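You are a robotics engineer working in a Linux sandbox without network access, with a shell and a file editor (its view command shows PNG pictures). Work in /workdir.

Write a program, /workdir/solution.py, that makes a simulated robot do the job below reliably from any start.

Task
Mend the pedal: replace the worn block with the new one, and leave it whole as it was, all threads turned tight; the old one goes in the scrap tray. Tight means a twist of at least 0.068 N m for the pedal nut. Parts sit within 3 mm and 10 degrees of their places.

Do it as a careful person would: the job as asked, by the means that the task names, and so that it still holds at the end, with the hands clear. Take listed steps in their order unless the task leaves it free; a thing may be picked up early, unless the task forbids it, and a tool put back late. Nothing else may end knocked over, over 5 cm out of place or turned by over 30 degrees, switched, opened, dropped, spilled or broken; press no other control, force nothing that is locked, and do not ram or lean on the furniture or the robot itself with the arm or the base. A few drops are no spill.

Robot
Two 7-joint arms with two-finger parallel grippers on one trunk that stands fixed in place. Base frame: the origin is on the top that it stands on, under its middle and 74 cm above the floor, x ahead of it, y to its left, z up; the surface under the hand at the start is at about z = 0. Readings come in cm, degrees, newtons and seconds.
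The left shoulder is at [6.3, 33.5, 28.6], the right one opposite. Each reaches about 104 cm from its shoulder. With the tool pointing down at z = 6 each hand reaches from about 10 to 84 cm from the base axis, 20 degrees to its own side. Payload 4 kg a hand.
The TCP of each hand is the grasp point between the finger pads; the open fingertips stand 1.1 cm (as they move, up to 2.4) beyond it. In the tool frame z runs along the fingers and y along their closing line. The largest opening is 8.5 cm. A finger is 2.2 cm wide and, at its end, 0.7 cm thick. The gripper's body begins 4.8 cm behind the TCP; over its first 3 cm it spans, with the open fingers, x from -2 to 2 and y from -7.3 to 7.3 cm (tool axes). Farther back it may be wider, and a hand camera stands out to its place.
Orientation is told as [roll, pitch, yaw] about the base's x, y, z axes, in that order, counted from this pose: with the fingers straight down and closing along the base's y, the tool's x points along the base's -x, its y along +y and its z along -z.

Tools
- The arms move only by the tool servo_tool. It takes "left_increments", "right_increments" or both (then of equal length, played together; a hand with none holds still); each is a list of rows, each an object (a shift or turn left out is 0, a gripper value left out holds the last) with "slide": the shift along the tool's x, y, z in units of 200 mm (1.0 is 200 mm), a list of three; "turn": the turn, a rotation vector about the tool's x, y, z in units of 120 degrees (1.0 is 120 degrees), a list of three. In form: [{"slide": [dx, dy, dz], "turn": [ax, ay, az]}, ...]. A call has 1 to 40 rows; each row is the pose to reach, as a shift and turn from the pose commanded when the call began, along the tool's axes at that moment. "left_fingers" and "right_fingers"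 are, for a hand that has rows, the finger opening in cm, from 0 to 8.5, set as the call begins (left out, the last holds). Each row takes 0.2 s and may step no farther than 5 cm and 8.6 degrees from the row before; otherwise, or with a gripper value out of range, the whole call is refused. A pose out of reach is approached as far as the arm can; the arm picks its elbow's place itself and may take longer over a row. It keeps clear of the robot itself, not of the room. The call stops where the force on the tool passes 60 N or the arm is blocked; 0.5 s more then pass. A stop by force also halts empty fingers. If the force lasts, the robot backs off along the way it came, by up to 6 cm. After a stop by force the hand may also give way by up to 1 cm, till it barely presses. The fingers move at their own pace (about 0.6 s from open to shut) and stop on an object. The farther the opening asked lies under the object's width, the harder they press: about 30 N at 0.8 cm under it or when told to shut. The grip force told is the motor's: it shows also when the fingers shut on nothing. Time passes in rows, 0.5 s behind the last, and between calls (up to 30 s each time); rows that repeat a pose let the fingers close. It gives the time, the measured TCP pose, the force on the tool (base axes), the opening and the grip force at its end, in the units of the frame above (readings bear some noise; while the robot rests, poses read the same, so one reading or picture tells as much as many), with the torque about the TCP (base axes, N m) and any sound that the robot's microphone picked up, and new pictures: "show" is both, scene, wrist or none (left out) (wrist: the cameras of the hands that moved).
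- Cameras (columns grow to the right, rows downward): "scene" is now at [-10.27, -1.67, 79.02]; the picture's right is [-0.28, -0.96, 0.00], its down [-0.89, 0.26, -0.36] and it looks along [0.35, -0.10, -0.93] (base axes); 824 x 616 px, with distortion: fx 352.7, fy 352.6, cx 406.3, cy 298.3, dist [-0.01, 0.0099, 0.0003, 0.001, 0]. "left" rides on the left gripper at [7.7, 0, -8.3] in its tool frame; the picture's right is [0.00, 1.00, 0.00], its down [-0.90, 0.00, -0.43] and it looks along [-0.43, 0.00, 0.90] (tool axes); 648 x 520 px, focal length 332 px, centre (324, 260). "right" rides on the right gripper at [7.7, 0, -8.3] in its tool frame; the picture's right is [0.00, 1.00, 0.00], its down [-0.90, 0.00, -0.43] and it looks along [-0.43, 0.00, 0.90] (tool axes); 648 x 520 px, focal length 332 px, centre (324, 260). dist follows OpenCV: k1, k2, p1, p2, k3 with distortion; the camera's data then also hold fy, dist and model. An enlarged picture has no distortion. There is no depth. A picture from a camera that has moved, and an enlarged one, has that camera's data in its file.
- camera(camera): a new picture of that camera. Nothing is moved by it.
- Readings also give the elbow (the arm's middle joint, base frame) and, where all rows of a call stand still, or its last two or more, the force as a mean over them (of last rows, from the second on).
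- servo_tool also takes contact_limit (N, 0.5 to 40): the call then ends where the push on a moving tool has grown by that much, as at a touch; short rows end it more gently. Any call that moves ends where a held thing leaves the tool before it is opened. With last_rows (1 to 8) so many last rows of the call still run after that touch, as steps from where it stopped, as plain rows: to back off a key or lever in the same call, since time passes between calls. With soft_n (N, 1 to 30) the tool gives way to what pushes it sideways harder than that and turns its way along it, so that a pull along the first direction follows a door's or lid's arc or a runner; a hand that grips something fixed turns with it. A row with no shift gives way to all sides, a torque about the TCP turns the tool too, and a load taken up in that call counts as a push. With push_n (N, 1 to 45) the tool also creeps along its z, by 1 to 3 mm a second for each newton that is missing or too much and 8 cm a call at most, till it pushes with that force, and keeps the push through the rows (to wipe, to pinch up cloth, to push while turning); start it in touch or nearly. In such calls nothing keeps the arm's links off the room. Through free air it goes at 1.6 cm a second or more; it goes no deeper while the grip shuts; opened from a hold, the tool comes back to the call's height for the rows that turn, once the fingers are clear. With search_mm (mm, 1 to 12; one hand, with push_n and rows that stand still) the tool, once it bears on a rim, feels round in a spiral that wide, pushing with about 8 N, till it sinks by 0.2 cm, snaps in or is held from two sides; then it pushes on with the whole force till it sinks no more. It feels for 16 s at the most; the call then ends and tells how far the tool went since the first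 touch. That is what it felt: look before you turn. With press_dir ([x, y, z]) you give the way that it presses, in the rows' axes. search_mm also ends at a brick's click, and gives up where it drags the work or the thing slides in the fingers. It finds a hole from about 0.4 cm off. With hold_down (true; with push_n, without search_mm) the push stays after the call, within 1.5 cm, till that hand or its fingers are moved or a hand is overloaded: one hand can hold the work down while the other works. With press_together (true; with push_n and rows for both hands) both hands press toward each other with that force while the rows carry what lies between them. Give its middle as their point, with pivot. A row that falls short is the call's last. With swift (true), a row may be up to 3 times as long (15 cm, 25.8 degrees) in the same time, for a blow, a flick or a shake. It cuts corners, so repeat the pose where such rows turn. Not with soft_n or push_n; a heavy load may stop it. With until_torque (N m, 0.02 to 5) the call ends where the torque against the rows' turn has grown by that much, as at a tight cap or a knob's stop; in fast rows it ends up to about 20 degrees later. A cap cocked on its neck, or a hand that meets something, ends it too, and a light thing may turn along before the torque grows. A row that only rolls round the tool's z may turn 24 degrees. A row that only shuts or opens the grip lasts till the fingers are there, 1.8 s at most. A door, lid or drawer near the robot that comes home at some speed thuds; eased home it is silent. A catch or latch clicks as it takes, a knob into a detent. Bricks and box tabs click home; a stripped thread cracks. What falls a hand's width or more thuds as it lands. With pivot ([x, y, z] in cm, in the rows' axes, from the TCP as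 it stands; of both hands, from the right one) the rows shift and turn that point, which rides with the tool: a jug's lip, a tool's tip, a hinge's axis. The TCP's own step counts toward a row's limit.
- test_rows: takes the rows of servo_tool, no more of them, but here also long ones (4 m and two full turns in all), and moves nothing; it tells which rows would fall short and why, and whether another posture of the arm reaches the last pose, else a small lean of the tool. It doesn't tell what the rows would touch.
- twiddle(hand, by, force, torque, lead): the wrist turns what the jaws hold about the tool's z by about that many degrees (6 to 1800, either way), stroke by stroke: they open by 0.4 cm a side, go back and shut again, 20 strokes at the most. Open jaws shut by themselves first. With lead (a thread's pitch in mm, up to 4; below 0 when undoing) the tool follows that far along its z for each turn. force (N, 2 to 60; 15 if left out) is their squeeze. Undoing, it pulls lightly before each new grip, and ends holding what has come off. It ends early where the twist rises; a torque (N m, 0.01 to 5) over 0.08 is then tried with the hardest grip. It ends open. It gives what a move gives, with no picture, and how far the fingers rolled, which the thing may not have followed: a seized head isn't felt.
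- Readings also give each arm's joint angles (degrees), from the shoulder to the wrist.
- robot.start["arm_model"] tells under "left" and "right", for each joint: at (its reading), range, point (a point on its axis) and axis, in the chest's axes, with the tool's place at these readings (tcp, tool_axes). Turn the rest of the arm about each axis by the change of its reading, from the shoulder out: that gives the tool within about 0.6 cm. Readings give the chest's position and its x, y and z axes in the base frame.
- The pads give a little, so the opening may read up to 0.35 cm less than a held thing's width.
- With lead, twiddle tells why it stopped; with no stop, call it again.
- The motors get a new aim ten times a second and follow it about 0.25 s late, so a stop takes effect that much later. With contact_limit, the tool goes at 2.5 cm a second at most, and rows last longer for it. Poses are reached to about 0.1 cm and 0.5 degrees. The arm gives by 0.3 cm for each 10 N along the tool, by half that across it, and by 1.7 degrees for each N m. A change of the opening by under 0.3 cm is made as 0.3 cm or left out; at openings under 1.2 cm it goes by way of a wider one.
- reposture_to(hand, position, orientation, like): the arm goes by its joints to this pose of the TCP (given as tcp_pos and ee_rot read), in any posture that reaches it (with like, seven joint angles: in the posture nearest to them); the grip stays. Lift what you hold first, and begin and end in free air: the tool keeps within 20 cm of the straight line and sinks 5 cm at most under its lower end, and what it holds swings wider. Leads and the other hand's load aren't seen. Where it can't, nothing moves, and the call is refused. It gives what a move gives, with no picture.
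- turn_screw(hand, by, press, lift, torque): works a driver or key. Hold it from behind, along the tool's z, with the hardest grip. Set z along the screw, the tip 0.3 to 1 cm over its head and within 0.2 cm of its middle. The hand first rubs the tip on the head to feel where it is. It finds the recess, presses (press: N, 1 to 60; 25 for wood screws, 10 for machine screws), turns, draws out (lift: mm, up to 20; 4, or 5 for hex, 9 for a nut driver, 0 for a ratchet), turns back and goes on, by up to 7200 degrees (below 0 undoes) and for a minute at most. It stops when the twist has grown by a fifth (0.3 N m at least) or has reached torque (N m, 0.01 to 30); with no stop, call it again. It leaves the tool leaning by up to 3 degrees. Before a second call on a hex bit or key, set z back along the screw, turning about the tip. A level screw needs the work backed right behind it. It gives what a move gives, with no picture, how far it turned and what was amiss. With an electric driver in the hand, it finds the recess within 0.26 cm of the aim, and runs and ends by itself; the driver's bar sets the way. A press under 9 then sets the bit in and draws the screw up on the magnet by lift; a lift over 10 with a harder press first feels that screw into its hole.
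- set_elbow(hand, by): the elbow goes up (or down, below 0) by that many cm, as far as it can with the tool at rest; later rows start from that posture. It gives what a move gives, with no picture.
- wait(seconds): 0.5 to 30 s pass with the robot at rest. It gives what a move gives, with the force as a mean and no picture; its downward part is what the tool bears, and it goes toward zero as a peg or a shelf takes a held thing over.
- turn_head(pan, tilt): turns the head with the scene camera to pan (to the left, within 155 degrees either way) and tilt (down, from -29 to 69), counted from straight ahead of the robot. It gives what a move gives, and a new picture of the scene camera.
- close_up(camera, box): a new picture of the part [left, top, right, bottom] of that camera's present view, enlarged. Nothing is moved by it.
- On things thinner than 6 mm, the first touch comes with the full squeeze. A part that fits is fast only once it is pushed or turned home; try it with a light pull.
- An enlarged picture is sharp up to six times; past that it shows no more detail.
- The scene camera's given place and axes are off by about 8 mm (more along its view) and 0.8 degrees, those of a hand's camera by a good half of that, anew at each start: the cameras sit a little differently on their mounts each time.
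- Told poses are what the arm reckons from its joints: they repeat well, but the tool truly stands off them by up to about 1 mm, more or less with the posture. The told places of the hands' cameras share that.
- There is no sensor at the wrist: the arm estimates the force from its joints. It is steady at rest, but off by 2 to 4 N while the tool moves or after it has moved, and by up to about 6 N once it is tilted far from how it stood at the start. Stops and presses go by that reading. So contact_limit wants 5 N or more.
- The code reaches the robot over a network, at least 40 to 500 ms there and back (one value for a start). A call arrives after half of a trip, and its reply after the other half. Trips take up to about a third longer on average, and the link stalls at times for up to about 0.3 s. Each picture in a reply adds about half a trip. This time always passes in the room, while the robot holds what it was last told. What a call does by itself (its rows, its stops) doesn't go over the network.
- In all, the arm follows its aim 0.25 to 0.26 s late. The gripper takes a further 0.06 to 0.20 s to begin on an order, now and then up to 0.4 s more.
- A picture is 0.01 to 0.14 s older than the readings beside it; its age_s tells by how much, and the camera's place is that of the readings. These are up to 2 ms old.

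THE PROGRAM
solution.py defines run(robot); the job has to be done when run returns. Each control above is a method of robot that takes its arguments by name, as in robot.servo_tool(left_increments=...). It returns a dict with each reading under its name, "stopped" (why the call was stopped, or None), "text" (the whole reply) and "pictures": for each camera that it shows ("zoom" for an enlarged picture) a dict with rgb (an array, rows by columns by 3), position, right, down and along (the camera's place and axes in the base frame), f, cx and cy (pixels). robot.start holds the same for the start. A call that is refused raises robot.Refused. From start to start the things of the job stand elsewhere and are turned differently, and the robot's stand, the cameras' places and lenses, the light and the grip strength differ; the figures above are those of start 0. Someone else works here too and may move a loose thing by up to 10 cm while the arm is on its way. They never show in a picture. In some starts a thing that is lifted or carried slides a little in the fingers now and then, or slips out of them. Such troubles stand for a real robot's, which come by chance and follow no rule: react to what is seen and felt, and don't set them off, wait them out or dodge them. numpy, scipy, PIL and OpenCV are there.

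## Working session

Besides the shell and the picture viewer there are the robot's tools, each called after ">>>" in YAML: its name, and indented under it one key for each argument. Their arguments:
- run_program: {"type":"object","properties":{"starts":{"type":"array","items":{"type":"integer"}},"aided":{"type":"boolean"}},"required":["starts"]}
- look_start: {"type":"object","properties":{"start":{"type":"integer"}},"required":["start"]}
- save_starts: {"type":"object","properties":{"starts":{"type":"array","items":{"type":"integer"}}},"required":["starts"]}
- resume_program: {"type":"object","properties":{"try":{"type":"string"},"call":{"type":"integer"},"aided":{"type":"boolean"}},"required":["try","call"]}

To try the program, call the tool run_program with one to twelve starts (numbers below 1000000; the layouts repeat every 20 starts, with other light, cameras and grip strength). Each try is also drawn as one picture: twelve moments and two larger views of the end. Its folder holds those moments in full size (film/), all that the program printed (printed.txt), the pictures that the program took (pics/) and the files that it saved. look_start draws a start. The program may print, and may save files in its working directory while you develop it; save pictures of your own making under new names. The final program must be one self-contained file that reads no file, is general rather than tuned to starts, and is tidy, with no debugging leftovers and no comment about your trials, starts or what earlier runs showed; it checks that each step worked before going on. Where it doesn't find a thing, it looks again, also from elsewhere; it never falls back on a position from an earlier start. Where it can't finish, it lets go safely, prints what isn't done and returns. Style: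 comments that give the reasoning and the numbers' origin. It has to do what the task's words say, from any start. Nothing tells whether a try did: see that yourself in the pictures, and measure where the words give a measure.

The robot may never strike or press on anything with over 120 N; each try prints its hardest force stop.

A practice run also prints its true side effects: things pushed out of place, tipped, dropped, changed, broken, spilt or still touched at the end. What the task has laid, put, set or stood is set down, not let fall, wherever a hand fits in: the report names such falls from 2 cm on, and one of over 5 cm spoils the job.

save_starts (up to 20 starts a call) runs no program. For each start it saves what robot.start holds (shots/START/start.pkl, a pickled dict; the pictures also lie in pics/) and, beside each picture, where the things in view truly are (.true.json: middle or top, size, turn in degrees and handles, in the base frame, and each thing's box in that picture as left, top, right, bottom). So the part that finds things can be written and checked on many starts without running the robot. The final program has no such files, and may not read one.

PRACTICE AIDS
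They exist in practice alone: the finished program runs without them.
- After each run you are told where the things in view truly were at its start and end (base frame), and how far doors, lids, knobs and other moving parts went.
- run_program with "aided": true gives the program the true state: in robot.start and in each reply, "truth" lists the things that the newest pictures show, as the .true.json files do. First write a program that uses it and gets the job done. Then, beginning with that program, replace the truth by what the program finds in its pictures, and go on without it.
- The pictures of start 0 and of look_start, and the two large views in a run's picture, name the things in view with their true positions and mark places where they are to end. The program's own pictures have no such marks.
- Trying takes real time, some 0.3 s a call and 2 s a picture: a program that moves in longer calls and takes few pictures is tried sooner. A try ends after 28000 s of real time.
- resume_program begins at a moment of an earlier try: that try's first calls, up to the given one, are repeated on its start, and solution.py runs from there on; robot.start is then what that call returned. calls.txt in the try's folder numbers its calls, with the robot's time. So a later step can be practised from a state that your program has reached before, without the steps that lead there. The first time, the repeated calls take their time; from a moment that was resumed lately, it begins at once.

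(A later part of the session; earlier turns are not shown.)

```bash
cd /workdir && cat src/a_geometry.py src/b_vision.py
```

```text
"""Mend the pedal with the right hand: cap, nuts and end plate off, blocks swapped, all back on.

Every place comes from the cameras: the outline of a part's known shape is fitted to the edges
in a picture.  Heights are then settled by touch.  Lengths are in cm and angles in degrees.
"""
from collections import namedtuple
from contextlib import suppress
from dataclasses import dataclass, replace
from functools import cache
from itertools import product
from operator import attrgetter, itemgetter

import cv2
import numpy as np
from scipy.spatial import ConvexHull, cKDTree
from scipy.spatial.transform import Rotation


class Failed(Exception):
    """A step did not work."""


class Dropped(Failed):
    """The held part has left the fingers."""


# ------------------------------------------------------------------------------- poses and shapes

def turn(axis, degrees):
    return Rotation.from_euler(axis, degrees, degrees=True).as_matrix()


def pose(place=(0, 0, 0), axes=np.eye(3)):
    T = np.eye(4)
    T[:3, :3], T[:3, 3] = axes, place
    return T


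def put(T, points):
    return np.asarray(points, float) @ T[:3, :3].T + T[:3, 3]


def nudged(T, change, axes=np.eye(3)):
    """T shifted by change[:3] and turned about its own origin by change[3:], along these axes."""
    spin = Rotation.from_rotvec(axes @ change[3:], degrees=True).as_matrix()
    return pose(T[:3, 3] + axes @ change[:3], spin @ T[:3, :3])


def heading(vector):
    return np.degrees(np.arctan2(vector[1], vector[0]))


def nearest(angle, to, period):
    """The angle that equals this one up to whole periods and lies nearest to another."""
    return angle + period * np.round((to - angle) / period)


def lathe(profile, x=0.0, y=0.0, sides=36):
    """Points of an upright round body, from its (radius, height) pairs."""
    angles = np.arange(sides) * 2 * np.pi / sides
    return np.array([(x + r * np.cos(a), y + r * np.sin(a), z) for r, z in profile for a in angles])


def box(xs, ys, zs):
    return np.array(list(product(xs, ys, zs)), float)


def slab(x, y, profile):
    """A body with rounded upright edges: a lathed profile at each of the corners (±x, ±y)."""
    return np.vstack([lathe(profile, a, b, 12) for a in (-x, x) for b in (-y, y)])


# The parts' measures, taken from close pictures of them.  Each has its origin in the middle of
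# its foot; the pedal and its end plate are long in y.
ROD_Y = 3.3             # the rods stand this far from the axle
BASE_TOP = 2.8          # heights on the pedal: the top of its base,
BLOCK_SEAT = 4.7        # the blocks' feet,
PLATE_SEAT = 12.3       # the underside of the end plate,
PLATE_TOP = 12.6        # its top, which bears the nuts and the cap,
ROD_TOP = 13.3          # the ends of the rods and of the axle,
PEDAL_TOP = 14.0        # and the top of the cap
BOARD_TOP = 0.9         # over the table
TRAY_FLOOR = 0.4
PITCH = 0.1             # M6

# An outline is the rim of a convex set of points as the camera sees it.  Inside it the picture
# has the named colour (None: any colour that differs from the outside); the bodies in "behind"
# belong to the same thing and may hide it.  A hole shows only from the side that it faces (±z).
Outline = namedtuple('Outline', 'points colour samples behind facing', defaults=((), 0))


@dataclass(eq=False)
class Kind:
    body: np.ndarray
    outlines: list
    colour: str         # what gives it away in a whole picture
    width: float        # across the jaws
    height: float
    period: int         # the turn after which it looks the same
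    grip: float = 0     # how far over its foot the fingertips hold it
    falls: tuple = ()   # the angles at which it comes to rest when it is tipped over
    leans: range = ()   # and those at which something else may prop it up
    spins: tuple = (0,)     # how it may be turned about its own axis then
    slack: float = 0.03     # how far its true outline may lie off this one


CAP_BODY = lathe([(1.3, 0), (1.3, 1.0), (1.16, 1.23), (0.6, 1.36), (0.1, 1.4)])
CAP = Kind(CAP_BODY, [Outline(CAP_BODY, 'red', 60), Outline(lathe([(1.02, 0)]), None, 30, facing=-1)],
           'red', 2.6, 1.4, 5, 0.15, (90, 180), range(15, 180, 15))

NUT_BODY = np.vstack([lathe([(0.577, 0), (0.577, 0.5)], sides=6),
                      lathe([(0.46 * np.cos(e), 0.67 + 0.46 * np.sin(e))
                             for e in np.radians(range(0, 91, 15))], sides=24)])
NUT = Kind(NUT_BODY, [Outline(NUT_BODY, 'brass', 48)], 'brass', 1.0, 1.13, 60, 0, (90,), range(20, 180, 20))

# The plate is gripped across its middle, so here it lies with its length along the tool's x.
# It is so thin that the fingertips reach past it where they can.
PLATE_BODY = np.vstack([lathe([(1.3, 0), (1.3, 0.3)], x) for x in (-ROD_Y, ROD_Y)]
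                       + [box([0], (-1.7, 1.7), (0, 0.3))])
PLATE = Kind(PLATE_BODY, [Outline(PLATE_BODY, None, 110), Outline(lathe([(1.03, 0.3)]), None, 30)]
             + [Outline(lathe([(0.33, 0.3)], x), None, 12) for x in (-ROD_Y, ROD_Y)],
             'odd', 3.4, 0.3, 180, -0.8, (), range(10, 90, 10), (0, 90))

BORES = [Outline(lathe([(0.33, z)]), None, 14, facing=way) for z, way in ((0, -1), (7.6, 1))]
BLOCK_BODY = np.vstack([slab(1.025, 1.025, [(0.1, 0), (0.1, 7.6)]),                 # the core and its tread
                        box((-1.2, 1.2), (-0.85, 0.85), (0.25, 7.35)), box((-0.85, 0.85), (-1.2, 1.2), (0.25, 7.35))])
BLOCK = Kind(BLOCK_BODY, [Outline(BLOCK_BODY, 'rubber', 110), *BORES], 'rubber', 2.3, 7.6, 90, 5.6, (90,),
             range(20, 90, 10), (0, 30, 60), 0.05)
WORN_BODY = slab(1, 1, [(0.1, 0), (0.1, 7.6)])
WORN = replace(BLOCK, body=WORN_BODY, outlines=[Outline(WORN_BODY, 'grey', 110), *BORES], colour='faded')

TRAY_BODY = slab(4.82, 4.38, [(0.9, 0), (1.1, 2.8)])
TRAY = Kind(TRAY_BODY, [Outline(TRAY_BODY, 'green', 100)], 'green', 11.0, 2.8, 180, slack=0.1)
TRAY_INSIDE = 5.5, 5.0

BOARD_HALF = 10, 23.5
BOARD_BODY = box((-10, 10), (-23.5, 23.5), (-BOARD_TOP, 0))
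BOARD = Kind(BOARD_BODY, [Outline(BOARD_BODY, None, 200)], 'wood', 20, BOARD_TOP, 180)

# The leaflet is an A3 sheet that leans back by 20 degrees.  Only its foot is in the pictures.
LEAFLET_FACE = put(pose(axes=turn('y', 20)), box([0], np.linspace(-21, 21, 29), np.arange(0, 29)))
LEAFLET = Kind(LEAFLET_FACE, [Outline(LEAFLET_FACE[LEAFLET_FACE[:, 2] < 8], 'pale', 200)], 'pale', 42, 26.5, 360)

BASE_BODY = slab(3.8, 4.8, [(0.2 * np.cos(e), 1.4 + np.sign(e) * 1.2 + 0.2 * np.sin(e))
                            for e in np.radians((-60, -30, -1, 1, 30, 60, 90))])
BASE_SIDES = ([box([x], (-5, 5), (0, BASE_TOP)) for x in (-4, 4)]
              + [box((-4, 4), [y], (0, BASE_TOP)) for y in (-5, 5)])
FRAME_BODY = slab(0.4, ROD_Y, [(1.3, 4.2), (1.3, PEDAL_TOP)])
# With a block off, the frame is the lower plate, a bare rod (here at +y), and the axle with the other block.
OPEN_FRAME = [slab(0.4, ROD_Y, [(1.3, 4.2), (1.3, BLOCK_SEAT)]), lathe([(0.3, 4.2), (0.3, ROD_TOP)], 0, ROD_Y),
              np.vstack([FRAME_BODY[FRAME_BODY[:, 1] < 0], lathe([(1.1, 4.2), (1.1, ROD_TOP)])])]
POSTS = np.vstack([lathe([(r, ROD_TOP)], 0, y) for r, y in ((0.3, -ROD_Y), (1.0, 0), (0.3, ROD_Y))])
PEDAL = Kind(np.vstack([BASE_BODY, FRAME_BODY]), [Outline(BASE_BODY, 'blue', 140, [FRAME_BODY])],
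             'blue', 8.0, PEDAL_TOP, 180)

# While the pedal is whole, the cap and the plate give marks 10 cm nearer to the camera than the
# base.  Marks at two depths tell a camera that is shifted from one that is turned.
SEATED_CAP = Outline(CAP_BODY + (0, 0, PLATE_TOP), 'red', 60)
SEATED_PLATE = Outline(put(pose((0, 0, PLATE_SEAT), turn('z', 90)), PLATE_BODY), None, 100,
                       [SEATED_CAP.points] + [NUT_BODY + (0, y, PLATE_TOP) for y in (-ROD_Y, ROD_Y)])
CAPPED_PEDAL = replace(PEDAL, outlines=PEDAL.outlines + [SEATED_CAP], colour='red')


def laid_across(block):
    """A block that lies along the jaws' closing line, as a kind of its own."""
    body = put(pose((0, block.height / 2, -block.body[:, 1].min()), turn('x', 90)), block.body)
    return Kind(body, [block.outlines[0]._replace(points=body)], block.colour, block.height, block.width, 180,
                slack=block.slack)


def resting(kind, place, yaw, tipped=0, spin=0):
    """The pose of a part that lies on the ground with its middle over a place."""
    if kind is NUT and tipped:
        spin = 30                               # it lies on a flat, not on a corner
    axes = turn('z', yaw) @ turn('y', -tipped) @ turn('z', spin)
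    middle = axes[:, 2] * kind.height / 2
    return pose(np.array(place) - (middle[0], middle[1], (kind.body @ axes[2]).min()), axes)


def ground_under(kind, T):
    """The place on the ground under a part's middle."""
    return np.append(put(T, (0, 0, kind.height / 2))[:2], put(T, kind.body)[:, 2].min())


def within(T, half, points):
    """Whether points lie over a rectangle with these half sides round T."""
    return np.all(abs(put(np.linalg.inv(T), points)[..., :2]) < half, axis=-1)


def on_end(T):
    return abs(T[2, 2]) > 0.85

# ----------------------------------------------------------------------------------------- vision

def ramp(x, none, full):
    return np.clip((x - none) / (full - none), 0, 1).astype(np.float32)


def sample(image, pixels, outside=None):
    pixels = pixels.astype(np.float32)
    border = cv2.BORDER_REPLICATE if outside is None else cv2.BORDER_CONSTANT
    return cv2.remap(image, pixels[..., 0], pixels[..., 1], cv2.INTER_LINEAR,
                     borderMode=border, borderValue=outside or 0)


class View:
    """A picture with its camera, its colour classes and the pixels that are hidden in it."""

    WOOD = np.array([0.24, 0.35])       # log(R/G) and log(G/B) of the board in neutral light

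    def __init__(self, picture, mount=np.zeros(6), cast=np.zeros(2)):
        self.rgb = picture['rgb'].astype(np.float32)
        self.told = pose(picture['position'],
                         np.column_stack([picture[axis] for axis in ('right', 'down', 'along')]))
        self.f, self.centre = picture['f'], np.array([picture['cx'], picture['cy']]) - 0.5
        self.remount(mount)
        self.hidden = np.zeros(self.rgb.shape[:2], np.float32)
        self.paint(cast)

    def remount(self, mount):
        self.camera = nudged(self.told, mount, self.told[:3, :3])

    def paint(self, cast):
        """Ratios of the channels hardly change with shade or exposure; the 8 calms dark pixels."""
        self.log = np.log(cv2.GaussianBlur(self.rgb, (0, 0), 0.8) + 8)
        rg = self.log[..., 0] - self.log[..., 1] - cast[0]
        gb = self.log[..., 1] - self.log[..., 2] - cast[1]
        self.light = self.log.mean(2)
        warm = ramp(rg + gb, 0.1, 0.35)
        level = np.median(self.light[warm > 0.5]) if warm.mean() > 0.05 else np.median(self.light)
        green = ramp(rg, 0, -0.25) * ramp(gb, 0, 0.2)
        self.colours = {
            'wood': warm * ramp(rg, 0.55, 0.4) * ramp(gb, 0.8, 0.6),
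            'pale': ramp(self.light - level, -0.8, 0.2),
            'green': green,
            'blue': ramp(rg + gb, 0.55, 0.2) * (1 - green),     # its sides mirror the wood a little
            'red': ramp(rg - 0.5 * np.maximum(gb, 0), 0.2, 0.5),
            'brass': ramp(gb, 0.45, 0.75) * ramp(rg, -0.2, 0) * ramp(rg, 0.75, 0.55),
            'rubber': ramp(abs(rg) + abs(gb), 0.42, 0.2) * ramp(self.light - level, -0.1, -0.5),
            'grey': ramp(abs(rg) + abs(gb), 0.56, 0.44) * ramp(rg + gb, -0.2, -0.05)}
        # Steel mirrors any colour, and faded rubber is as grey as the table: both differ from what is round them.
        around = np.log(cv2.medianBlur(self.rgb.astype(np.uint8), 71).astype(np.float32) + 8)
        change = self.log - around
        self.colours['odd'] = ramp(abs(change[..., 0] - change[..., 2]) + 0.3 * abs(change.mean(2)), 0.1, 0.35)
        self.colours['faded'] = self.colours['grey'] * self.colours['odd']

    def project(self, points):
        q = (points - self.camera[:3, 3]) @ self.camera[:3, :3]
        return q[..., :2] / np.maximum(q[..., 2:], 0.5) * self.f + self.centre

    def at_height(self, pixel, z):
        ray = self.camera[:3, :3] @ np.append((pixel - self.centre) / self.f, 1)
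        return self.camera[:3, 3] + ray * (z - self.camera[2, 3]) / ray[2]

    def pixels_per_cm(self, point):
        return self.f / ((point - self.camera[:3, 3]) @ self.camera[:3, 2])

    def cover(self, bodies):
        mask = np.zeros(self.rgb.shape[:2], np.uint8)
        for body in bodies:
            cv2.fillConvexPoly(mask, cv2.convexHull(self.project(body).round().astype(np.int32)), 1)
        return cv2.dilate(mask, np.ones((7, 7), np.uint8)).astype(np.float32)

    def share(self, colour, body):
        """How much of what is seen of a body has this colour."""
        seen = self.cover([body]) * (1 - self.hidden)
        return (seen * self.colours[colour]).sum() / (seen.sum() + 1)

    def contrast(self, colour, inner, outer):
        """How much two sets of pixels look like the inside and the outside of a part (up to 1)."""
        if colour not in (None, 'grey'):
            return sample(self.colours[colour], inner) - sample(self.colours[colour], outer)
        step = np.minimum(2 * np.linalg.norm(sample(self.log, inner) - sample(self.log, outer), axis=-1), 1)
        if colour:      # against the grey table only the step is left
            grey = sample(self.colours[colour], inner) - 0.5 * sample(self.colours[colour], outer)
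            return grey * (0.3 + 0.7 * step)
        return step

    def rim(self, outline, T):
        """Evenly spread points of an outline, in the part's frame, with their outward normals."""
        pixels = self.project(put(T, outline.points))
        a = cv2.convexHull(pixels.astype(np.float32), returnPoints=False).ravel()
        b = np.roll(a, -1)
        sides = pixels[b] - pixels[a]
        lengths = np.linalg.norm(sides, axis=1) + 1e-9
        ends = np.cumsum(lengths)
        along = (np.arange(outline.samples) + 0.5) * ends[-1] / outline.samples
        k = np.searchsorted(ends, along)
        share = ((ends[k] - along) / lengths[k])[:, None]
        points = outline.points[a[k]] * share + outline.points[b[k]] * (1 - share)
        normals = sides[k, ::-1] * (1, -1) / lengths[k, None]
        beyond = put(np.linalg.inv(T), self.camera[:3, 3])[2] - outline.points[0, 2]
        keep = np.full(len(k), not outline.facing or outline.facing * beyond > 4)
        if outline.behind:
            mask = self.cover([put(T, body) for body in outline.behind])
            keep = sample(mask, self.project(put(T, points))[None])[0] < 0.5
        return points[keep], normals[keep]

    def edges(self, kind, T, reach):
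        """For each visible rim point: the nearby edge in the picture, and whether there is one."""
        found = []
        for outline in kind.outlines:
            points, normals = self.rim(outline, T)
            if not len(points):
                continue
            pixels = self.project(put(T, points))
            steps = np.arange(-reach, reach + 0.5)
            line = pixels[:, None] + steps[:, None] * normals[:, None]
            strength = np.mean([self.contrast(outline.colour, line - d * normals[:, None],
                                              line + d * normals[:, None]) for d in (1, 2, 3, 4)], 0)
            best = np.argmax(strength - 0.15 * abs(steps) / reach, 1)
            # The colour class picks the edge; the steepest change of the raw picture places it.
            fine = steps[best, None] + np.arange(-3, 3.1, 0.5)
            line = pixels[:, None] + fine[..., None] * normals[:, None]
            tangent = normals[:, None, ::-1] * (1, -1)
            profile = sum(sample(self.rgb, line + d * tangent) for d in (-1.5, -0.5, 0.5, 1.5))
            slope = ((profile[:, 2:] - profile[:, :-2]) ** 2).sum(2)
            weight = np.maximum(slope - 0.4 * slope.max(1, keepdims=True), 0) + 1e-6
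            offset = (weight * fine[:, 1:-1]).sum(1) / weight.sum(1)
            seen = sample(self.hidden, pixels[None], outside=1)[0] < 0.5
            strong = strength[np.arange(len(best)), best] > 0.25
            found.append(np.column_stack([points, normals, (pixels * normals).sum(1) + offset,
                                          strong])[seen])
        return np.vstack(found) if found else np.zeros((0, 7))

    def misses(self, edges, T):
        """Distances in pixels from the rim points to their edges."""
        return (self.project(put(T, edges[:, :3])) * edges[:, 3:5]).sum(1) - edges[:, 5]


def sweep(view, kind, poses, span, axes=np.eye(3)):
    """The pose, among these and their shifts within ±span, whose outline shows most contrast."""
    span, scale = np.array(span, float), view.pixels_per_cm(poses[0][:3, 3])
    step = max(span.max() / 10, 2.5 / scale)
    while True:
        shifts = box(*[np.arange(-(s // step), s // step + 1) * step for s in span]) @ axes.T
        gap = max(2.0, 0.8 * step * scale)
        results = []
        for T in poses:
            total, count = np.zeros(len(shifts)), np.zeros(len(shifts))
            for outline in kind.outlines:
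                points, normals = view.rim(outline, T)
                if len(points):
                    pixels = view.project(put(T, points) + shifts[:, None])
                    seen = 1 - sample(view.hidden, pixels, outside=1)
                    contrast = view.contrast(outline.colour, pixels - gap * normals, pixels + gap * normals)
                    total += (contrast * seen).sum(1)
                    count += seen.sum(1)
            scores = total / (count + 30)       # a few lucky points must not beat a whole rim
            results.append((scores.max(), pose(shifts[scores.argmax()]) @ T))
        results.sort(key=lambda result: -result[0])
        if step * scale < 4:
            return results[0][1]
        poses = [T for _, T in results[:4]]
        span, step = np.minimum(span, 1.5 * step), step / 3


def solve(misses, count, tolerance):
    """Robust least squares; the unknowns are in units of their prior spread."""
    x = np.zeros(count)
    for _ in range(5):
        r = misses(x)
        J = np.column_stack([(misses(x + e) - r) / 1e-3 for e in 1e-3 * np.eye(count)])
        # Neighbouring edge points err alike, so each counts as good to 2 pixels only.
        w = 1 / (1 + (r / tolerance) ** 2) / 2 ** 2
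        x -= np.linalg.solve(J.T @ (w[:, None] * J) + np.eye(count), J.T @ (w * r) + x)
    return x


# quality: the share of the visible rim that lies on edges; seen: the visible share of the rim.
Fit = namedtuple('Fit', 'pose quality seen')


def fit(views, kind, start, spread, axes=np.eye(3), prior=None):
    """Moves a part till its outlines lie on the edges; spread limits its six ways to move."""
    spread, T = np.array(spread, float), start
    prior = start if prior is None else prior
    for reach in (8, 4, 3):
        edges = [view.edges(kind, T, reach) for view in views]
        strong = [e[e[:, 6] > 0] for e in edges]
        base = T if reach == 8 else prior

        def misses(x):
            moved = nudged(base, x * spread, axes)
            return np.concatenate([view.misses(e, moved) for view, e in zip(views, strong)])

        T = nudged(base, solve(misses, 6, reach / 3) * spread, axes)
    hits = sum(((abs(view.misses(e, T)) < max(1.2, kind.slack * view.pixels_per_cm(T[:3, 3])))).sum()
               for view, e in zip(views, strong))
    visible = sum(len(e) for e in edges)
    result = Fit(T, hits / max(visible, 20), visible / len(views) / sum(o.samples for o in kind.outlines))
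    DEV.fit(views, kind, result)  #dev
    return result


def blobs(view, colour, radius, most):
    """The pixels where a colour gathers over about that radius, the strongest first."""
    heat = cv2.GaussianBlur(view.colours[colour] * (1 - view.hidden), (0, 0), 0.6 * radius)
    size = 2 * int(2 * radius) + 1
    rows, columns = np.nonzero((heat >= cv2.dilate(heat, np.ones((size, size)))) & (heat > 0.25))
    found = []
    for k in np.argsort(-heat[rows, columns]):
        pixel = np.array([columns[k], rows[k]], float)
        if len(found) < most and all(np.linalg.norm(pixel - other) > 2 * radius for other in found):
            found.append(pixel)
    return found
```

```bash
cd /workdir && cat src/c_hand.py && sed -n 1,330p src/d_job.py
```

```text
# --------------------------------------------------------------------------------------- the hand

DOWN = np.diag([-1.0, 1.0, -1.0])
SHOULDER = np.array([6.3, -33.5, 28.6])
LEFT_SHOULDER = SHOULDER * (1, -1, 1)
LEFT_ROOM = 18          # nearer than this to the left shoulder, the right hand would meet the left arm
WRIST = 31.0            # from the TCP back to where the wrist's axes meet (arm_model)
UPPER_ARM, FOREARM = 42.1, 31.4
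WIDEST = 8.5            # the fingers' opening
TOUCH = 5               # N; the least that the force estimate of a moving arm can tell


def tool_pose(state):
    """A state is x, y, z, yaw and a tilt about the closing line, which always stays level."""
    return pose(state[:3], turn('z', state[3]) @ DOWN @ turn('y', state[4]))


def middle_yaw(place):
    """The yaw that puts the last joint in the middle of its range, while the elbow is up."""
    return heading(place[:2] - SHOULDER[:2]) - 180


def tool_state(T, about):
    yaw = nearest(heading(T[:3, 1]) - 90, about, 360)
    return np.array([*T[:3, 3], yaw, np.degrees(np.arctan2(T[2, 0], -T[2, 2]))])


def wrist_distance(state):
    return np.linalg.norm(put(tool_pose(state), (0, 0, -WRIST)) - SHOULDER)


def in_reach(state, leeway=0):
    """The elbow's range lets the wrist be 24.3 to 73.5 from the shoulder; some is kept in hand."""
    wrist = put(tool_pose(state), (0, 0, -WRIST))
    return 25.5 - leeway < wrist_distance(state) < 72.5 + leeway and abs(state[3] - middle_yaw(wrist)) < 155


def headroom(state, wanted):
    """How much of a wanted rise the arm can make; far out it cannot reach high."""
    while wanted > 0 and wrist_distance(state + (0, 0, wanted, 0, 0)) > 72.5:
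        wanted -= 0.5
    return max(wanted, 0)


def tip(opening):
    """How far the fingertips stand beyond the TCP: they swing on links 5.7 long."""
    return np.sqrt(5.715 ** 2 - (opening / 2 - 0.5) ** 2) - 3.29


def finger_boxes(opening):
    """Pads, links and palm, as ranges along the tool's axes."""
    half, end = opening / 2, tip(opening)
    boxes = [((-2, 2), (-7.4, 7.4), (-7, -4.6))]
    for side in (-1, 1):
        boxes.append(((-1.1, 1.1), sorted((side * half, side * (half + 1.4))), (end - 4, end)))
        boxes.append(((-2, 2), sorted((side * half, side * (half + 3.1))), (-6, end - 3.7)))
    return boxes


# The camera with its counterweight, the gripper's body and the wrist.
HOUSING_BOXES = [((-5.6, 9.8), (-1.8, 1.8), (-13, -7.8)), ((-3.8, 3.8), (-3.8, 3.8), (-13, -8)),
                 ((-5, 8), (-5, 5), (-31, -13))]


def hand_corners(opening):
    return np.vstack([box(*ranges) for ranges in finger_boxes(opening) + HOUSING_BOXES])


def clearance(state, openings, points):
    """The least distance from these points to the hand, at any of these openings; below 0 inside it."""
    local = put(np.linalg.inv(tool_pose(state)), points)
    boxes = np.array(sum(map(finger_boxes, openings), HOUSING_BOXES), float)[:, None]
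    gaps = np.maximum(boxes[..., 0] - local, local - boxes[..., 1])
    return np.sqrt((np.maximum(gaps, 0) ** 2).sum(2).min(initial=100)) or gaps.max(2).min()


class Hand:
    """One arm: its latest readings and the ways to move it."""

    def __init__(self, robot, side):
        self.robot, self.side = robot, side
        self.holding = False                    # whether a loose part should be in the fingers
        self.heard = ''                         # the sounds since this was last emptied
        self.read(robot.start)

    def read(self, reply):
        self.reply, side = reply, self.side
        self.place = np.array(reply[side + '_tcp_pos'], float)
        self.pose = pose(self.place, turn('xyz', reply[side + '_ee_rot']) @ DOWN)
        # Yaw is counted through whole turns; the last joint tells which turn it is in.
        self.joints = reply[side + '_joint angles']
        self.state = tool_state(self.pose, middle_yaw(self.place) + self.joints[6])
        self.yaw, self.tilt = self.state[3:]
        self.width = reply[side + '_gripper_width']
        self.force = np.array(reply.get(side + '_mean force', reply[side + '_wrist_force']), float)  #dev
        self.twist = reply[side + '_ft_torque'][2]  #dev
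        self.heard += ''.join(line for line in reply['text'].splitlines() if line.startswith('heard'))
        DEV.reply(reply)  #dev

    def down(self):
        """Straight down, in the tool's axes."""
        return [float(v) for v in -self.pose[2, :3]]

    def increments(self, rows):
        """(shift, turn) rows in the tool's axes, in the robot's units."""
        return {self.side + '_increments': [
            {'slide': [float(v) / 20 for v in shift], 'turn': [float(v) / 120 for v in spin]}
            for shift, spin in rows]}

    def play(self, rows, fingers=None, **options):
        """Tells whether the call was stopped."""
        if fingers is not None:
            options[self.side + '_fingers'] = float(min(fingers, WIDEST))
        DEV.before(self, rows, options)  #dev
        self.read(self.robot.servo_tool(**self.increments(rows), **options))
        stop = self.reply['stopped'] or ''
        if stop and 'as much as was asked' not in stop: print('   STOP', stop)  #dev
        if 'heard' in self.reply['text']: print('   HEARD', [l for l in self.reply['text'].split('\n') if 'heard' in l])  #dev
        if self.holding and ('left the tool' in stop or self.width < 0.2):
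            raise Dropped('a part slipped out of the fingers')
        return bool(stop)

    def path(self, states, pace, swing):
        """Straight lines through these states, in steps of at most pace cm and swing degrees."""
        path = [self.state]
        for state in states:
            change = state - path[-1]
            count = max(np.linalg.norm(change[:3]) / pace, np.linalg.norm(change[3:]) / swing, 1)
            path += list(np.linspace(path[-1], state, int(np.ceil(count)) + 1)[1:])
        return path

    def rows_for(self, path):
        rows, spin = [], np.zeros(3)
        for state in path:
            T = np.linalg.inv(self.pose) @ tool_pose(state)
            short = Rotation.from_matrix(T[:3, :3]).as_rotvec(degrees=True)
            long = short * (1 - 360 / max(np.linalg.norm(short), 1))    # the same turn, the other way
            spin = long if np.linalg.norm(long - spin) < np.linalg.norm(short - spin) - 90 else short
            rows.append((T[:3, 3], spin))
        return rows

    def can_follow(self, states):
        """Asks the robot, which also knows where its own body is in the way."""
        text = self.robot.test_rows(**self.increments(self.rows_for(self.path(states, 20, 40)[1:])))['text']
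        if 'every row is in reach' not in text: print('   unreachable', np.round(states[-1], 1), text[28:150])  #dev
        return 'every row is in reach' in text

    def follow(self, states, pace=3.0, fingers=None, **options):
        """Goes through these states, by pace cm a row; tells whether it was stopped."""
        path = self.path(states, pace, 7.5)
        # The arm takes up a new aim only once it is 0.1 cm off, and solves big steps roughly:
        # a last row of about 0.4 cm brings it home best.
        last = path[-1] - path[-2]
        size = max(np.linalg.norm(last[:3]) / 0.4, np.linalg.norm(last[3:]) / 2)
        if size > 2:
            path.insert(-1, path[-1] - last / size)
        return any(self.play(self.rows_for(path[first:first + 40]), fingers, **options)
                   for first in range(1, len(path), 40))

    def move(self, *states, **options):
        """Like follow, but the hand has to get there.  An arm that was bent by a load falls short once."""
        for way in (states, states[-1:]):
            if self.follow(way, **options):
                break
            miss = self.state - states[-1]
            if np.linalg.norm(miss[:3]) < 0.6 and np.linalg.norm(miss[3:]) < 3:
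                return
            DEV.say('SHORT of %s' % np.round(states[-1], 1)); print([l for l in self.reply['text'].split('\n') if not l.startswith(('left_', 'right_', 'chest', 'head', 'clock'))])  #dev
        raise Failed('the arm did not get where it was sent')

    def rise(self, by, **options):
        self.move(self.state + (0, 0, by, 0, 0), **options)

    def feel(self, z, pace=0.12, limit=TOUCH, over=None):
        """Goes straight up or down to a height, or till something is felt; tells whether it was.

        The stop comes 0.25 s late: at 0.12 cm a row that adds 0.15 cm, or 5 N.  The force
        estimate alone can stray by as much, so only a second stop in the same place counts."""
        state, before = np.array(self.state if over is None else over), np.inf
        state[2] = z
        while self.follow([state], pace if before == np.inf else min(pace, 0.2), contact_limit=limit):
            if abs(self.place[2] - before) < 0.12:
                return True
            if before != np.inf: print('   STOPPED AGAIN %.2f after %.2f' % (self.place[2], before))  #dev
            before = self.place[2]
        if before != np.inf: print('   FALSE STOP at %.2f, on to %.2f' % (before, self.place[2]))  #dev
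        return False

    def grip(self, opening):
        self.play([((0, 0, 0), (0, 0, 0))] * 2, opening)

    def roll(self, by, rise=0.0, fingers=None, pace=15, **options):
        """Turns about the fingers' axis (counter-clockwise from above) from the commanded pose.

        That pose, unlike the measured one, isn't bent by what the fingers hold, so the axis
        stays put from stroke to stroke.  The fingers move first, in two rows that stand still."""
        shares = list(np.linspace(0, 1, int(np.ceil(abs(by) / pace)) + 1)[1:])
        shares = [0, 0] * (fingers is not None) + shares[:-1] + [1 - min(0.5, 2 / abs(by)), 1]
        return self.play([((0, 0, -rise * s), (0, 0, -by * s)) for s in shares], fingers, **options)

    def rest(self): self.read(self.robot.wait(seconds=0.5))  #dev
    def raise_elbow(self):
        """Rolling the tool lets the elbow wander; high up it is clear of everything."""
        line = put(self.pose, (0, 0, -WRIST)) - SHOULDER
        length = np.linalg.norm(line)
        along = (length ** 2 + UPPER_ARM ** 2 - FOREARM ** 2) / (2 * length)
        out = np.sqrt(max(UPPER_ARM ** 2 - along ** 2, 0))
        top = SHOULDER[2] + (along * line[2] + out * np.linalg.norm(line[:2])) / length
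        lack = top - self.reply[self.side + '_elbow'][2]
        if lack > 5:
            self.read(self.robot.set_elbow(hand=self.side, by=float(lack)))
            DEV.say('elbow raised by %.1f' % lack)  #dev

    def untangle(self):
        """Turns the shoulder to face the hand; with its back to it, the first joint runs out."""
        bearing = middle_yaw(self.place) + 180
        if abs(self.joints[0] - bearing) > 80:
            # On its way the hand may sink by 5 cm; from 42 cm it still clears the leaflet.
            self.rise(max(42 - self.place[2], 0.5))
            like = [bearing, 15, 0, 80, 0, 85, np.clip(self.yaw - middle_yaw(self.place), -170, 170)]
            with suppress(self.robot.Refused):      # it can be tried again from the next place
                self.read(self.robot.reposture_to(hand=self.side, position=self.place.tolist(),
                                                  orientation=self.reply[self.side + '_ee_rot'],
                                                  like=[float(angle) for angle in like]))
            DEV.say('untangled %s' % self.joints)  #dev

# ---------------------------------------------------------------------------------------- the job

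BY_ENDS = ' by its ends'
KINDS = {'cap': CAP, 'first nut': NUT, 'second nut': NUT, 'end plate': PLATE,
         'worn block': WORN, 'new block': BLOCK, 'tray': TRAY,
         'worn block' + BY_ENDS: laid_across(WORN), 'new block' + BY_ENDS: laid_across(BLOCK)}
BLOCKS = 'worn block', 'new block'
SMALL = CAP, NUT        # the jaws can take these any way round
GOOD_FIT = 0.55         # true fits have most of their rim on edges, false ones under half
NUT_OPENING = 1.7       # clears the nut's corners (1.15), while the fingers clear the axle
PRISED = 1.09           # the opening once the jaws have slid 11 degrees off a nut's flats
TWISTS = 0.1, 0.085     # N m; 0.068 are asked for, and a weak grip may slip at the first
STROKE = 180            # a multiple of 60, so that the next grip meets flats again
LEAD = PITCH * STROKE / 360
TILTS = -30, 59         # with the fingertips on the ground, the housing still clears it by 1.5 cm


def outline_of(points):
    """Points every 0.5 cm round a body's footprint."""
    ring = cv2.convexHull(points[:, :2].astype(np.float32))[:, 0]
    ring = cv2.approxPolyDP(ring, 0.05, True)[:, 0]
    return np.vstack([np.linspace(a, b, int(np.linalg.norm(b - a) / 0.5) + 1, endpoint=False)
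                      for a, b in zip(ring, np.roll(ring, -1, 0))])


def walls(points):
    """Points on upright walls round a body, as high as its top."""
    return np.array([(x, y, z) for x, y in outline_of(points) for z in np.arange(points[:, 2].max(), -1, -0.8)])


def outside(body, points):
    """About how far points lie outside a body's footprint; below 0 inside it."""
    sides = ConvexHull(body[:, :2]).equations
    return (points[..., :2] @ sides[:, :2].T + sides[:, 2]).max(-1)


def turned(T, angles, axis=(0, 0, 1)):
    return [nudged(T, np.concatenate([np.zeros(3), angle * np.array(axis)])) for angle in angles]


def all_yaws(kind, place, tipped):
    if tipped % 180:
        return [resting(kind, place, yaw, tipped) for yaw in range(0, 360, 10)]
    return [resting(kind, place, yaw, tipped) for yaw in range(0, kind.period, 10)]


def tipping(kind, T):
    """Which of its ways to lie a part is nearest to."""
    angle = np.degrees(np.arccos(np.clip(T[2, 2], -1, 1)))
    return min((0, *kind.falls), key=lambda way: abs(way - angle))


def opening_for(kind):
    return min(kind.width + 1.6, WIDEST)


def squared_yaw(kind, T, yaw):
    """The nearest yaw at which the jaws meet a part's sides squarely."""
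    if on_end(T) or kind is PLATE:
        return nearest(heading(T[:3, 0]), yaw, kind.period)
    return nearest(heading(T[:3, 2]), yaw, 180)


def grasp(kind, T, yaw, tilt=0, shift=0, lower=0):
    """The state that grips a part at T near this yaw, and the part's pose once the jaws square it.
    The part comes to lie `shift` off the middle of the pads, and is held `lower` than usual."""
    if kind not in SMALL or abs(squared_yaw(kind, T, yaw) - yaw) < 15:
        yaw = squared_yaw(kind, T, yaw)
    tipped = np.degrees(np.arctan2(-turn('z', yaw)[:, 0] @ T[:3, 2], T[2, 2]))
    if abs(abs(tipped) - tipping(kind, T)) < 8:
        tipped = tipping(kind, T) * (np.sign(tipped) if kind in SMALL else 1)   # a block's two ends are alike
    ground = ground_under(kind, T)
    T = resting(kind, ground, yaw, tipped)
    state = np.array([0, 0, 0, yaw, tilt], float)
    core = put(T, (0, 0, kind.grip + 0.3 - lower))
    state[:3] = core - put(tool_pose(state), (shift, 0, tip(kind.width)))
    tips = put(tool_pose(state), box((-1.1, 1.1), [0], [tip(kind.width)]))
    # The fingertips go to the ground, but only just past the middle of a part that is propped up.
    propped = not on_end(T) and core[2] - ground[2] > 1.6
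    state[2] += (core[2] - 0.6 if propped else ground[2] + kind.grip * on_end(T)) - tips[:, 2].min()
    return state, T


def upright_tilt(in_hand):
    """The hand's tilt at which a part with this pose in its frame stands upright."""
    return nearest(np.degrees(np.arctan2(in_hand[0, 2], -in_hand[2, 2])), 45, 360)


def putting(kind, in_hand):
    """The hand's tilt for putting a part down as nearly upright as can be, and how it then lies.
    Cap and nut tip over only beyond 45 degrees, so from 35 they right themselves."""
    upright = upright_tilt(in_hand)
    if kind in SMALL and abs(upright) < 20:
        return 0, 0
    for way in (0, 90, -90):
        slack = 35 if kind in SMALL and way == 0 else 10
        if TILTS[0] - slack < upright - way < TILTS[1] + slack and (way or kind is not WORN or upright < 40):
            return np.clip(upright - way, *TILTS), abs(way)
    return 0, 180


class Job:

    def __init__(self, robot):
        self.robot = robot
        self.hand = Hand(robot, 'right')
        self.lens = View(robot.start['pictures']['right'])  # for aiming enlarged pictures
        self.lens_on_tool = np.linalg.inv(self.hand.pose) @ self.lens.told
        self.mount, self.cast = np.zeros(6), np.zeros(2)    # the camera's errors of pose and colour
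        self.pedal = self.board = self.leaflet = None       # their poses
        self.seats = {}                                     # name -> y and height of its foot on the pedal
        self.seated = set()                                 # the names of the parts that are on it
        self.lying = {}                                     # name -> pose, of the loose things
        self.held, self.in_hand = None, None                # a name, and its pose in the tool's frame
        self.square = False                                 # whether it is held well enough to be fitted
        self.marks = np.zeros((0, 2))                       # where else the wood is not bare
        self.fallen = set()                                 # the names of the parts that have slipped out
        self.used = []                                      # name, place and yaw of each putting down
        self.to_do = ([(self.strip, name) for name in ('cap', 'first nut', 'second nut', 'end plate')]
                      + [(self.scrap, 'worn block')]
                      + [(self.refit, name) for name in ('new block', 'end plate', 'first nut', 'second nut', 'cap')])
        DEV.job = self  #dev

    # ------------------------------------------------------------------------------------ looking

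    def look(self, points=None, hide=()):
        """A picture from the hand, enlarged to show these points; the fingers are masked."""
        hand = self.hand
        if points is None:
            picture = DEV.got(self.robot.camera(camera='right'))['pictures']['right']  #dev
            picture = self.robot.camera(camera='right')['pictures']['right']  #final
        else:
            self.lens.told = hand.pose @ self.lens_on_tool
            self.lens.remount(self.mount)
            size = np.array(self.lens.rgb.shape[1::-1])
            pixels = np.clip(self.lens.project(points), 0, size)
            low, high = pixels.min(0) - 10, pixels.max(0) + 10
            half = size / 2 / np.clip((size / (high - low)).min(), 1, 6)
            middle = np.clip((low + high) / 2, half, size - half)
            corners = [int(round(v)) for v in (*(middle - half), *(middle + half))]
            picture = DEV.got(self.robot.close_up(camera='right', box=corners))['pictures']['zoom']  #dev
            picture = self.robot.close_up(camera='right', box=corners)['pictures']['zoom']  #final
        view = View(picture, self.mount, self.cast)
        fingers = [put(hand.pose, box(*ranges)) for ranges in finger_boxes(hand.width)]
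        view.hidden = view.cover(fingers + list(hide))
        DEV.keep(picture)  #dev
        return view

    def on_pedal(self, y, z):
        return put(self.pedal, (0, y, z))

    def on_top(self, level):
        return level > self.pedal[2, 3] + PLATE_SEAT - 2

    def grounded(self, places):
        """These places at the height of the table, the board or the tray's floor."""
        places = np.array(places, float)
        places[..., 2] = self.board[2, 3] - BOARD_TOP * ~within(self.board, BOARD_HALF, places)
        if 'tray' in self.lying:
            tray = self.lying['tray']
            places[..., 2] = np.where(within(tray, TRAY_INSIDE, places), tray[2, 3] + TRAY_FLOOR, places[..., 2])
        return places

    def pedal_bodies(self):
        """The base first, then the frame."""
        frame = [FRAME_BODY]
        if not self.seated & set(BLOCKS):
            frame = [body * (1, np.sign(self.seats['worn block'][0]), 1) for body in OPEN_FRAME]
        return [put(self.pedal, body) for body in (BASE_BODY, *frame)]

    def loose_bodies(self, *but):
        return [put(T, KINDS[name].body) for name, T in self.lying.items() if name not in but]

    def load(self):
        return [put(self.hand.pose @ self.in_hand, KINDS[self.held].body)] if self.held else []

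    def seated_nuts(self):
        return [NUT_BODY + self.on_pedal(*self.seats[name]) for name in self.seated if KINDS[name] is NUT]

    def look_alikes(self, name, level=0):
        """What may hide a thing at this height or be taken for it."""
        bodies = self.load() + self.loose_bodies(name, 'tray')
        if KINDS[name] in SMALL:                # red and brass stand out even on the pedal
            return bodies + self.seated_nuts()
        if self.on_top(level):
            return bodies
        # A part may lie on the base, whose sides are as dark and as long as a block.
        return bodies + self.pedal_bodies()[1:] + [put(self.pedal, side) for side in BASE_SIDES]

    def find_pedal(self, view):
        """The best fits for a red cap over a blue base that stands on wood, the best first."""
        radius, fits = 1.3 * view.f / (view.camera[2, 3] - PEDAL_TOP), []
        for pixel in blobs(view, 'red', radius, 12):
            x, y, _ = view.at_height(pixel, BOARD_TOP + PEDAL_TOP - 0.5)
            if 5 < x < 70 and abs(y) < 60:
                poses = turned(pose((x, y, BOARD_TOP)), range(-90, 90, 10))
                start = sweep(view, CAPPED_PEDAL, poses, (1, 1, 0))
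                fits.append(fit([view], CAPPED_PEDAL, start, (1, 1, 1, 1, 1, 10)))
        best = max(fits, key=lambda result: result.quality, default=None)
        if best and best.quality > 0.65:
            self.pedal = pose((*best.pose[:2, 3], BOARD_TOP), turn('z', nearest(heading(best.pose[:3, 0]), 0, 180)))
            return True
        return False

    def spot_pedal(self):
        """Finds the pedal to 2 cm with the head."""
        if not self.find_pedal(View(self.robot.start['pictures']['scene'])) and not any(
                self.find_pedal(View(self.robot.turn_head(pan=pan, tilt=tilt)['pictures']['scene']))
                for pan, tilt in ((0, 68), (30, 55), (-30, 55), (0, 40))):
            raise Failed('no pedal is to be seen')

    def park_left_hand(self):
        """Out to the left, and so high that its upper arm leans away from the board."""
        left = Hand(self.robot, 'left')
        goal = np.array([26, max(self.pedal[1, 3] + 48, 46), 50, *left.state[3:]])
        left.follow([goal])
        print('   left parked', left.place, left.joints, left.reply['left_elbow'])  #dev
        if np.linalg.norm(left.place - goal[:3]) > 3:
            left.read(self.robot.reposture_to(hand='left', position=goal[:3].tolist(), orientation=[0, 0, 0]))
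        self.hand.read(left.reply)

    def overview(self, offset=(0, 0), yaw=0):
        """A whole picture from 40 cm over the board, the camera right above the pedal."""
        state = np.array([*(self.pedal[:2, 3] + offset + 6 * turn('z', yaw)[:2, 0]), 33, yaw, 0])
        for _ in range(20):
            if in_reach(state) and np.linalg.norm(state[:2] - LEFT_SHOULDER[:2]) > 20:
                break
            state[:2] += 0.1 * ((30, 0) - state[:2])
        self.travel(state, fingers=None if self.held else WIDEST)
        return self.look(hide=self.load())

    def calibrate(self):
        """Finds how the camera really sits on the hand, from four sides of the pedal."""
        view = self.overview()
        if not self.find_pedal(view):
            return False
        around = put(self.pedal, box((-6.5, -5.5, 5.5, 6.5), np.arange(-6, 7), [0]))
        wood = sample(view.log, view.project(around)[None])[0]
        self.cast = np.median(wood[:, :2] - wood[:, 1:], 0) - View.WOOD
        place, yaw = self.pedal[:3, 3], heading(self.pedal[:3, 0])
        whole = replace(CAPPED_PEDAL, outlines=CAPPED_PEDAL.outlines + [SEATED_PLATE])
        views, edges = [], []
        for side, ahead, z in ((0, 0, 21), (-90, 4, 24), (-180, 0, 21), (-270, 0, 22), (-90, 0, 20)):
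            state = np.array([*(place[:2] + ahead * turn('z', yaw + side)[:2, 0]), z, yaw + side, 0])
            if not self.hand.can_follow(self.route(state)):
                continue
            self.travel(state)
            view = self.look(put(self.pedal, PEDAL.body * (1.3, 1.2, 1)))
            T = sweep(view, CAPPED_PEDAL, [self.pedal], (2, 2, 0))
            T = sweep(view, CAPPED_PEDAL, turned(T, (-2, 0, 2)), (0.6, 0.6, 1.2))
            T = fit([view], CAPPED_PEDAL, T, (1, 1, 1, 1, 1, 2)).pose
            result = fit([view], whole, T, (1, 1, 1, 1, 1, 2))
            if result.quality > GOOD_FIT:
                found = view.edges(whole, result.pose, 3)
                views.append(view)
                edges.append(found[found[:, 6] > 0])
        if len(views) < 3:
            return False
        # The pedal stands level at its nominal height; the camera is off by some mm and half a degree.
        spread = np.array([2, 2, 0, 0, 0, 3, 0.6, 0.6, 0.6, 0.6, 0.6, 0.6])

        def misses(x):
            for each in views:
                each.remount((x * spread)[6:])
            T = nudged(self.pedal, (x * spread)[:6])
            return np.concatenate([each.misses(e, T) for each, e in zip(views, edges)])

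        x = solve(misses, 12, 20)
        x += solve(lambda more: misses(x + more), 12, 1)
        print('   cal', np.round(x * spread, 2), 'misses', np.percentile(abs(misses(x)), [50, 85]).round(2), 'cast', self.cast.round(2))  #dev
        if np.percentile(abs(misses(x)), 85) > 3:           # the pedal has been moved meanwhile
            return False
        self.pedal, self.mount = nudged(self.pedal, (x * spread)[:6]), (x * spread)[6:]
        self.tell_worn_block(views)
        return self.touch_pedal() and self.find_board()

    def tell_worn_block(self, views):
        """The worn block has faded to grey-brown; the sound one is black."""
        paler = 0
        for view in views:
            across = put(np.linalg.inv(self.pedal), view.camera[:3, 3])[0]
            if abs(across) > 5:
                for side in (-1, 1):
                    face = box([1.2 * np.sign(across)], side * ROD_Y + np.linspace(-0.9, 0.9, 7),
                               BLOCK_SEAT + np.linspace(1, 6, 11))
                    paler += side * np.median(sample(view.light, view.project(put(self.pedal, face))[None]))
        print('   paler', paler)  #dev
        if abs(paler) < 0.1:
            raise Failed('the worn block cannot be told from the sound one')
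        y = np.sign(paler) * ROD_Y
        self.seats = {'cap': (0, PLATE_TOP), 'first nut': (y, PLATE_TOP), 'second nut': (-y, PLATE_TOP),
                      'end plate': (0, PLATE_SEAT), 'worn block': (y, BLOCK_SEAT), 'new block': (y, BLOCK_SEAT)}
        self.seated = set(self.seats) - {'new block'}

    def touch_top(self, y, height, limit=TOUCH):
        """Feels with shut fingers how much higher than thought a place on the pedal is."""
        hand = self.hand
        state = np.array([*self.on_pedal(y, height + tip(0)), hand.yaw, 0])
        hand.move(state + (0, 0, 1.2, 0, 0), fingers=0)
        hand.feel(state[2] - 1.2, limit=limit)
        error = hand.place[2] - state[2]
        DEV.say('touched top, error %.2f' % error)  #dev
        hand.rise(2.5)
        return error

    def touch_pedal(self):
        """A camera that sits higher looks like a pedal that stands lower; a touch tells which."""
        error = self.touch_top(0, PEDAL_TOP)
        if abs(error) > 1:
            return False
        self.pedal[2, 3] += error
        self.mount[:3] += self.lens_on_tool[:3, :3].T @ (0, 0, -error)
        return True

    def find_board(self):
        view = self.overview()
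        view.hidden = np.maximum(view.hidden, view.cover(self.pedal_bodies()))
        start = sweep(view, BOARD, turned(self.pedal, range(-45, 46, 3)), (12, 12, 0))
        result = fit([view], BOARD, start, (1, 1, 0, 0, 0, 3))
        self.board = result.pose
        # The leaflet stands behind the board; unless it is seen, it is taken to stand right at the edge.
        self.leaflet = self.board @ pose((BOARD_HALF[0], 0, -BOARD_TOP))
        view.hidden = np.maximum(view.hidden, view.cover([put(self.board, BOARD_BODY)]))
        start = sweep(view, LEAFLET, turned(self.leaflet @ pose((7, 0, 0)), range(-21, 22, 3)), (7, 16, 0))
        start = sweep(view, LEAFLET, turned(start, range(-4, 5)), (1.5, 1.5, 0))
        foot = fit([view], LEAFLET, start, (1, 1, 0, 0, 0, 3))
        if foot.quality > 0.3:                  # its upper side is no edge, so 0.6 is the most
            self.leaflet = foot.pose
        return result.quality > GOOD_FIT
```

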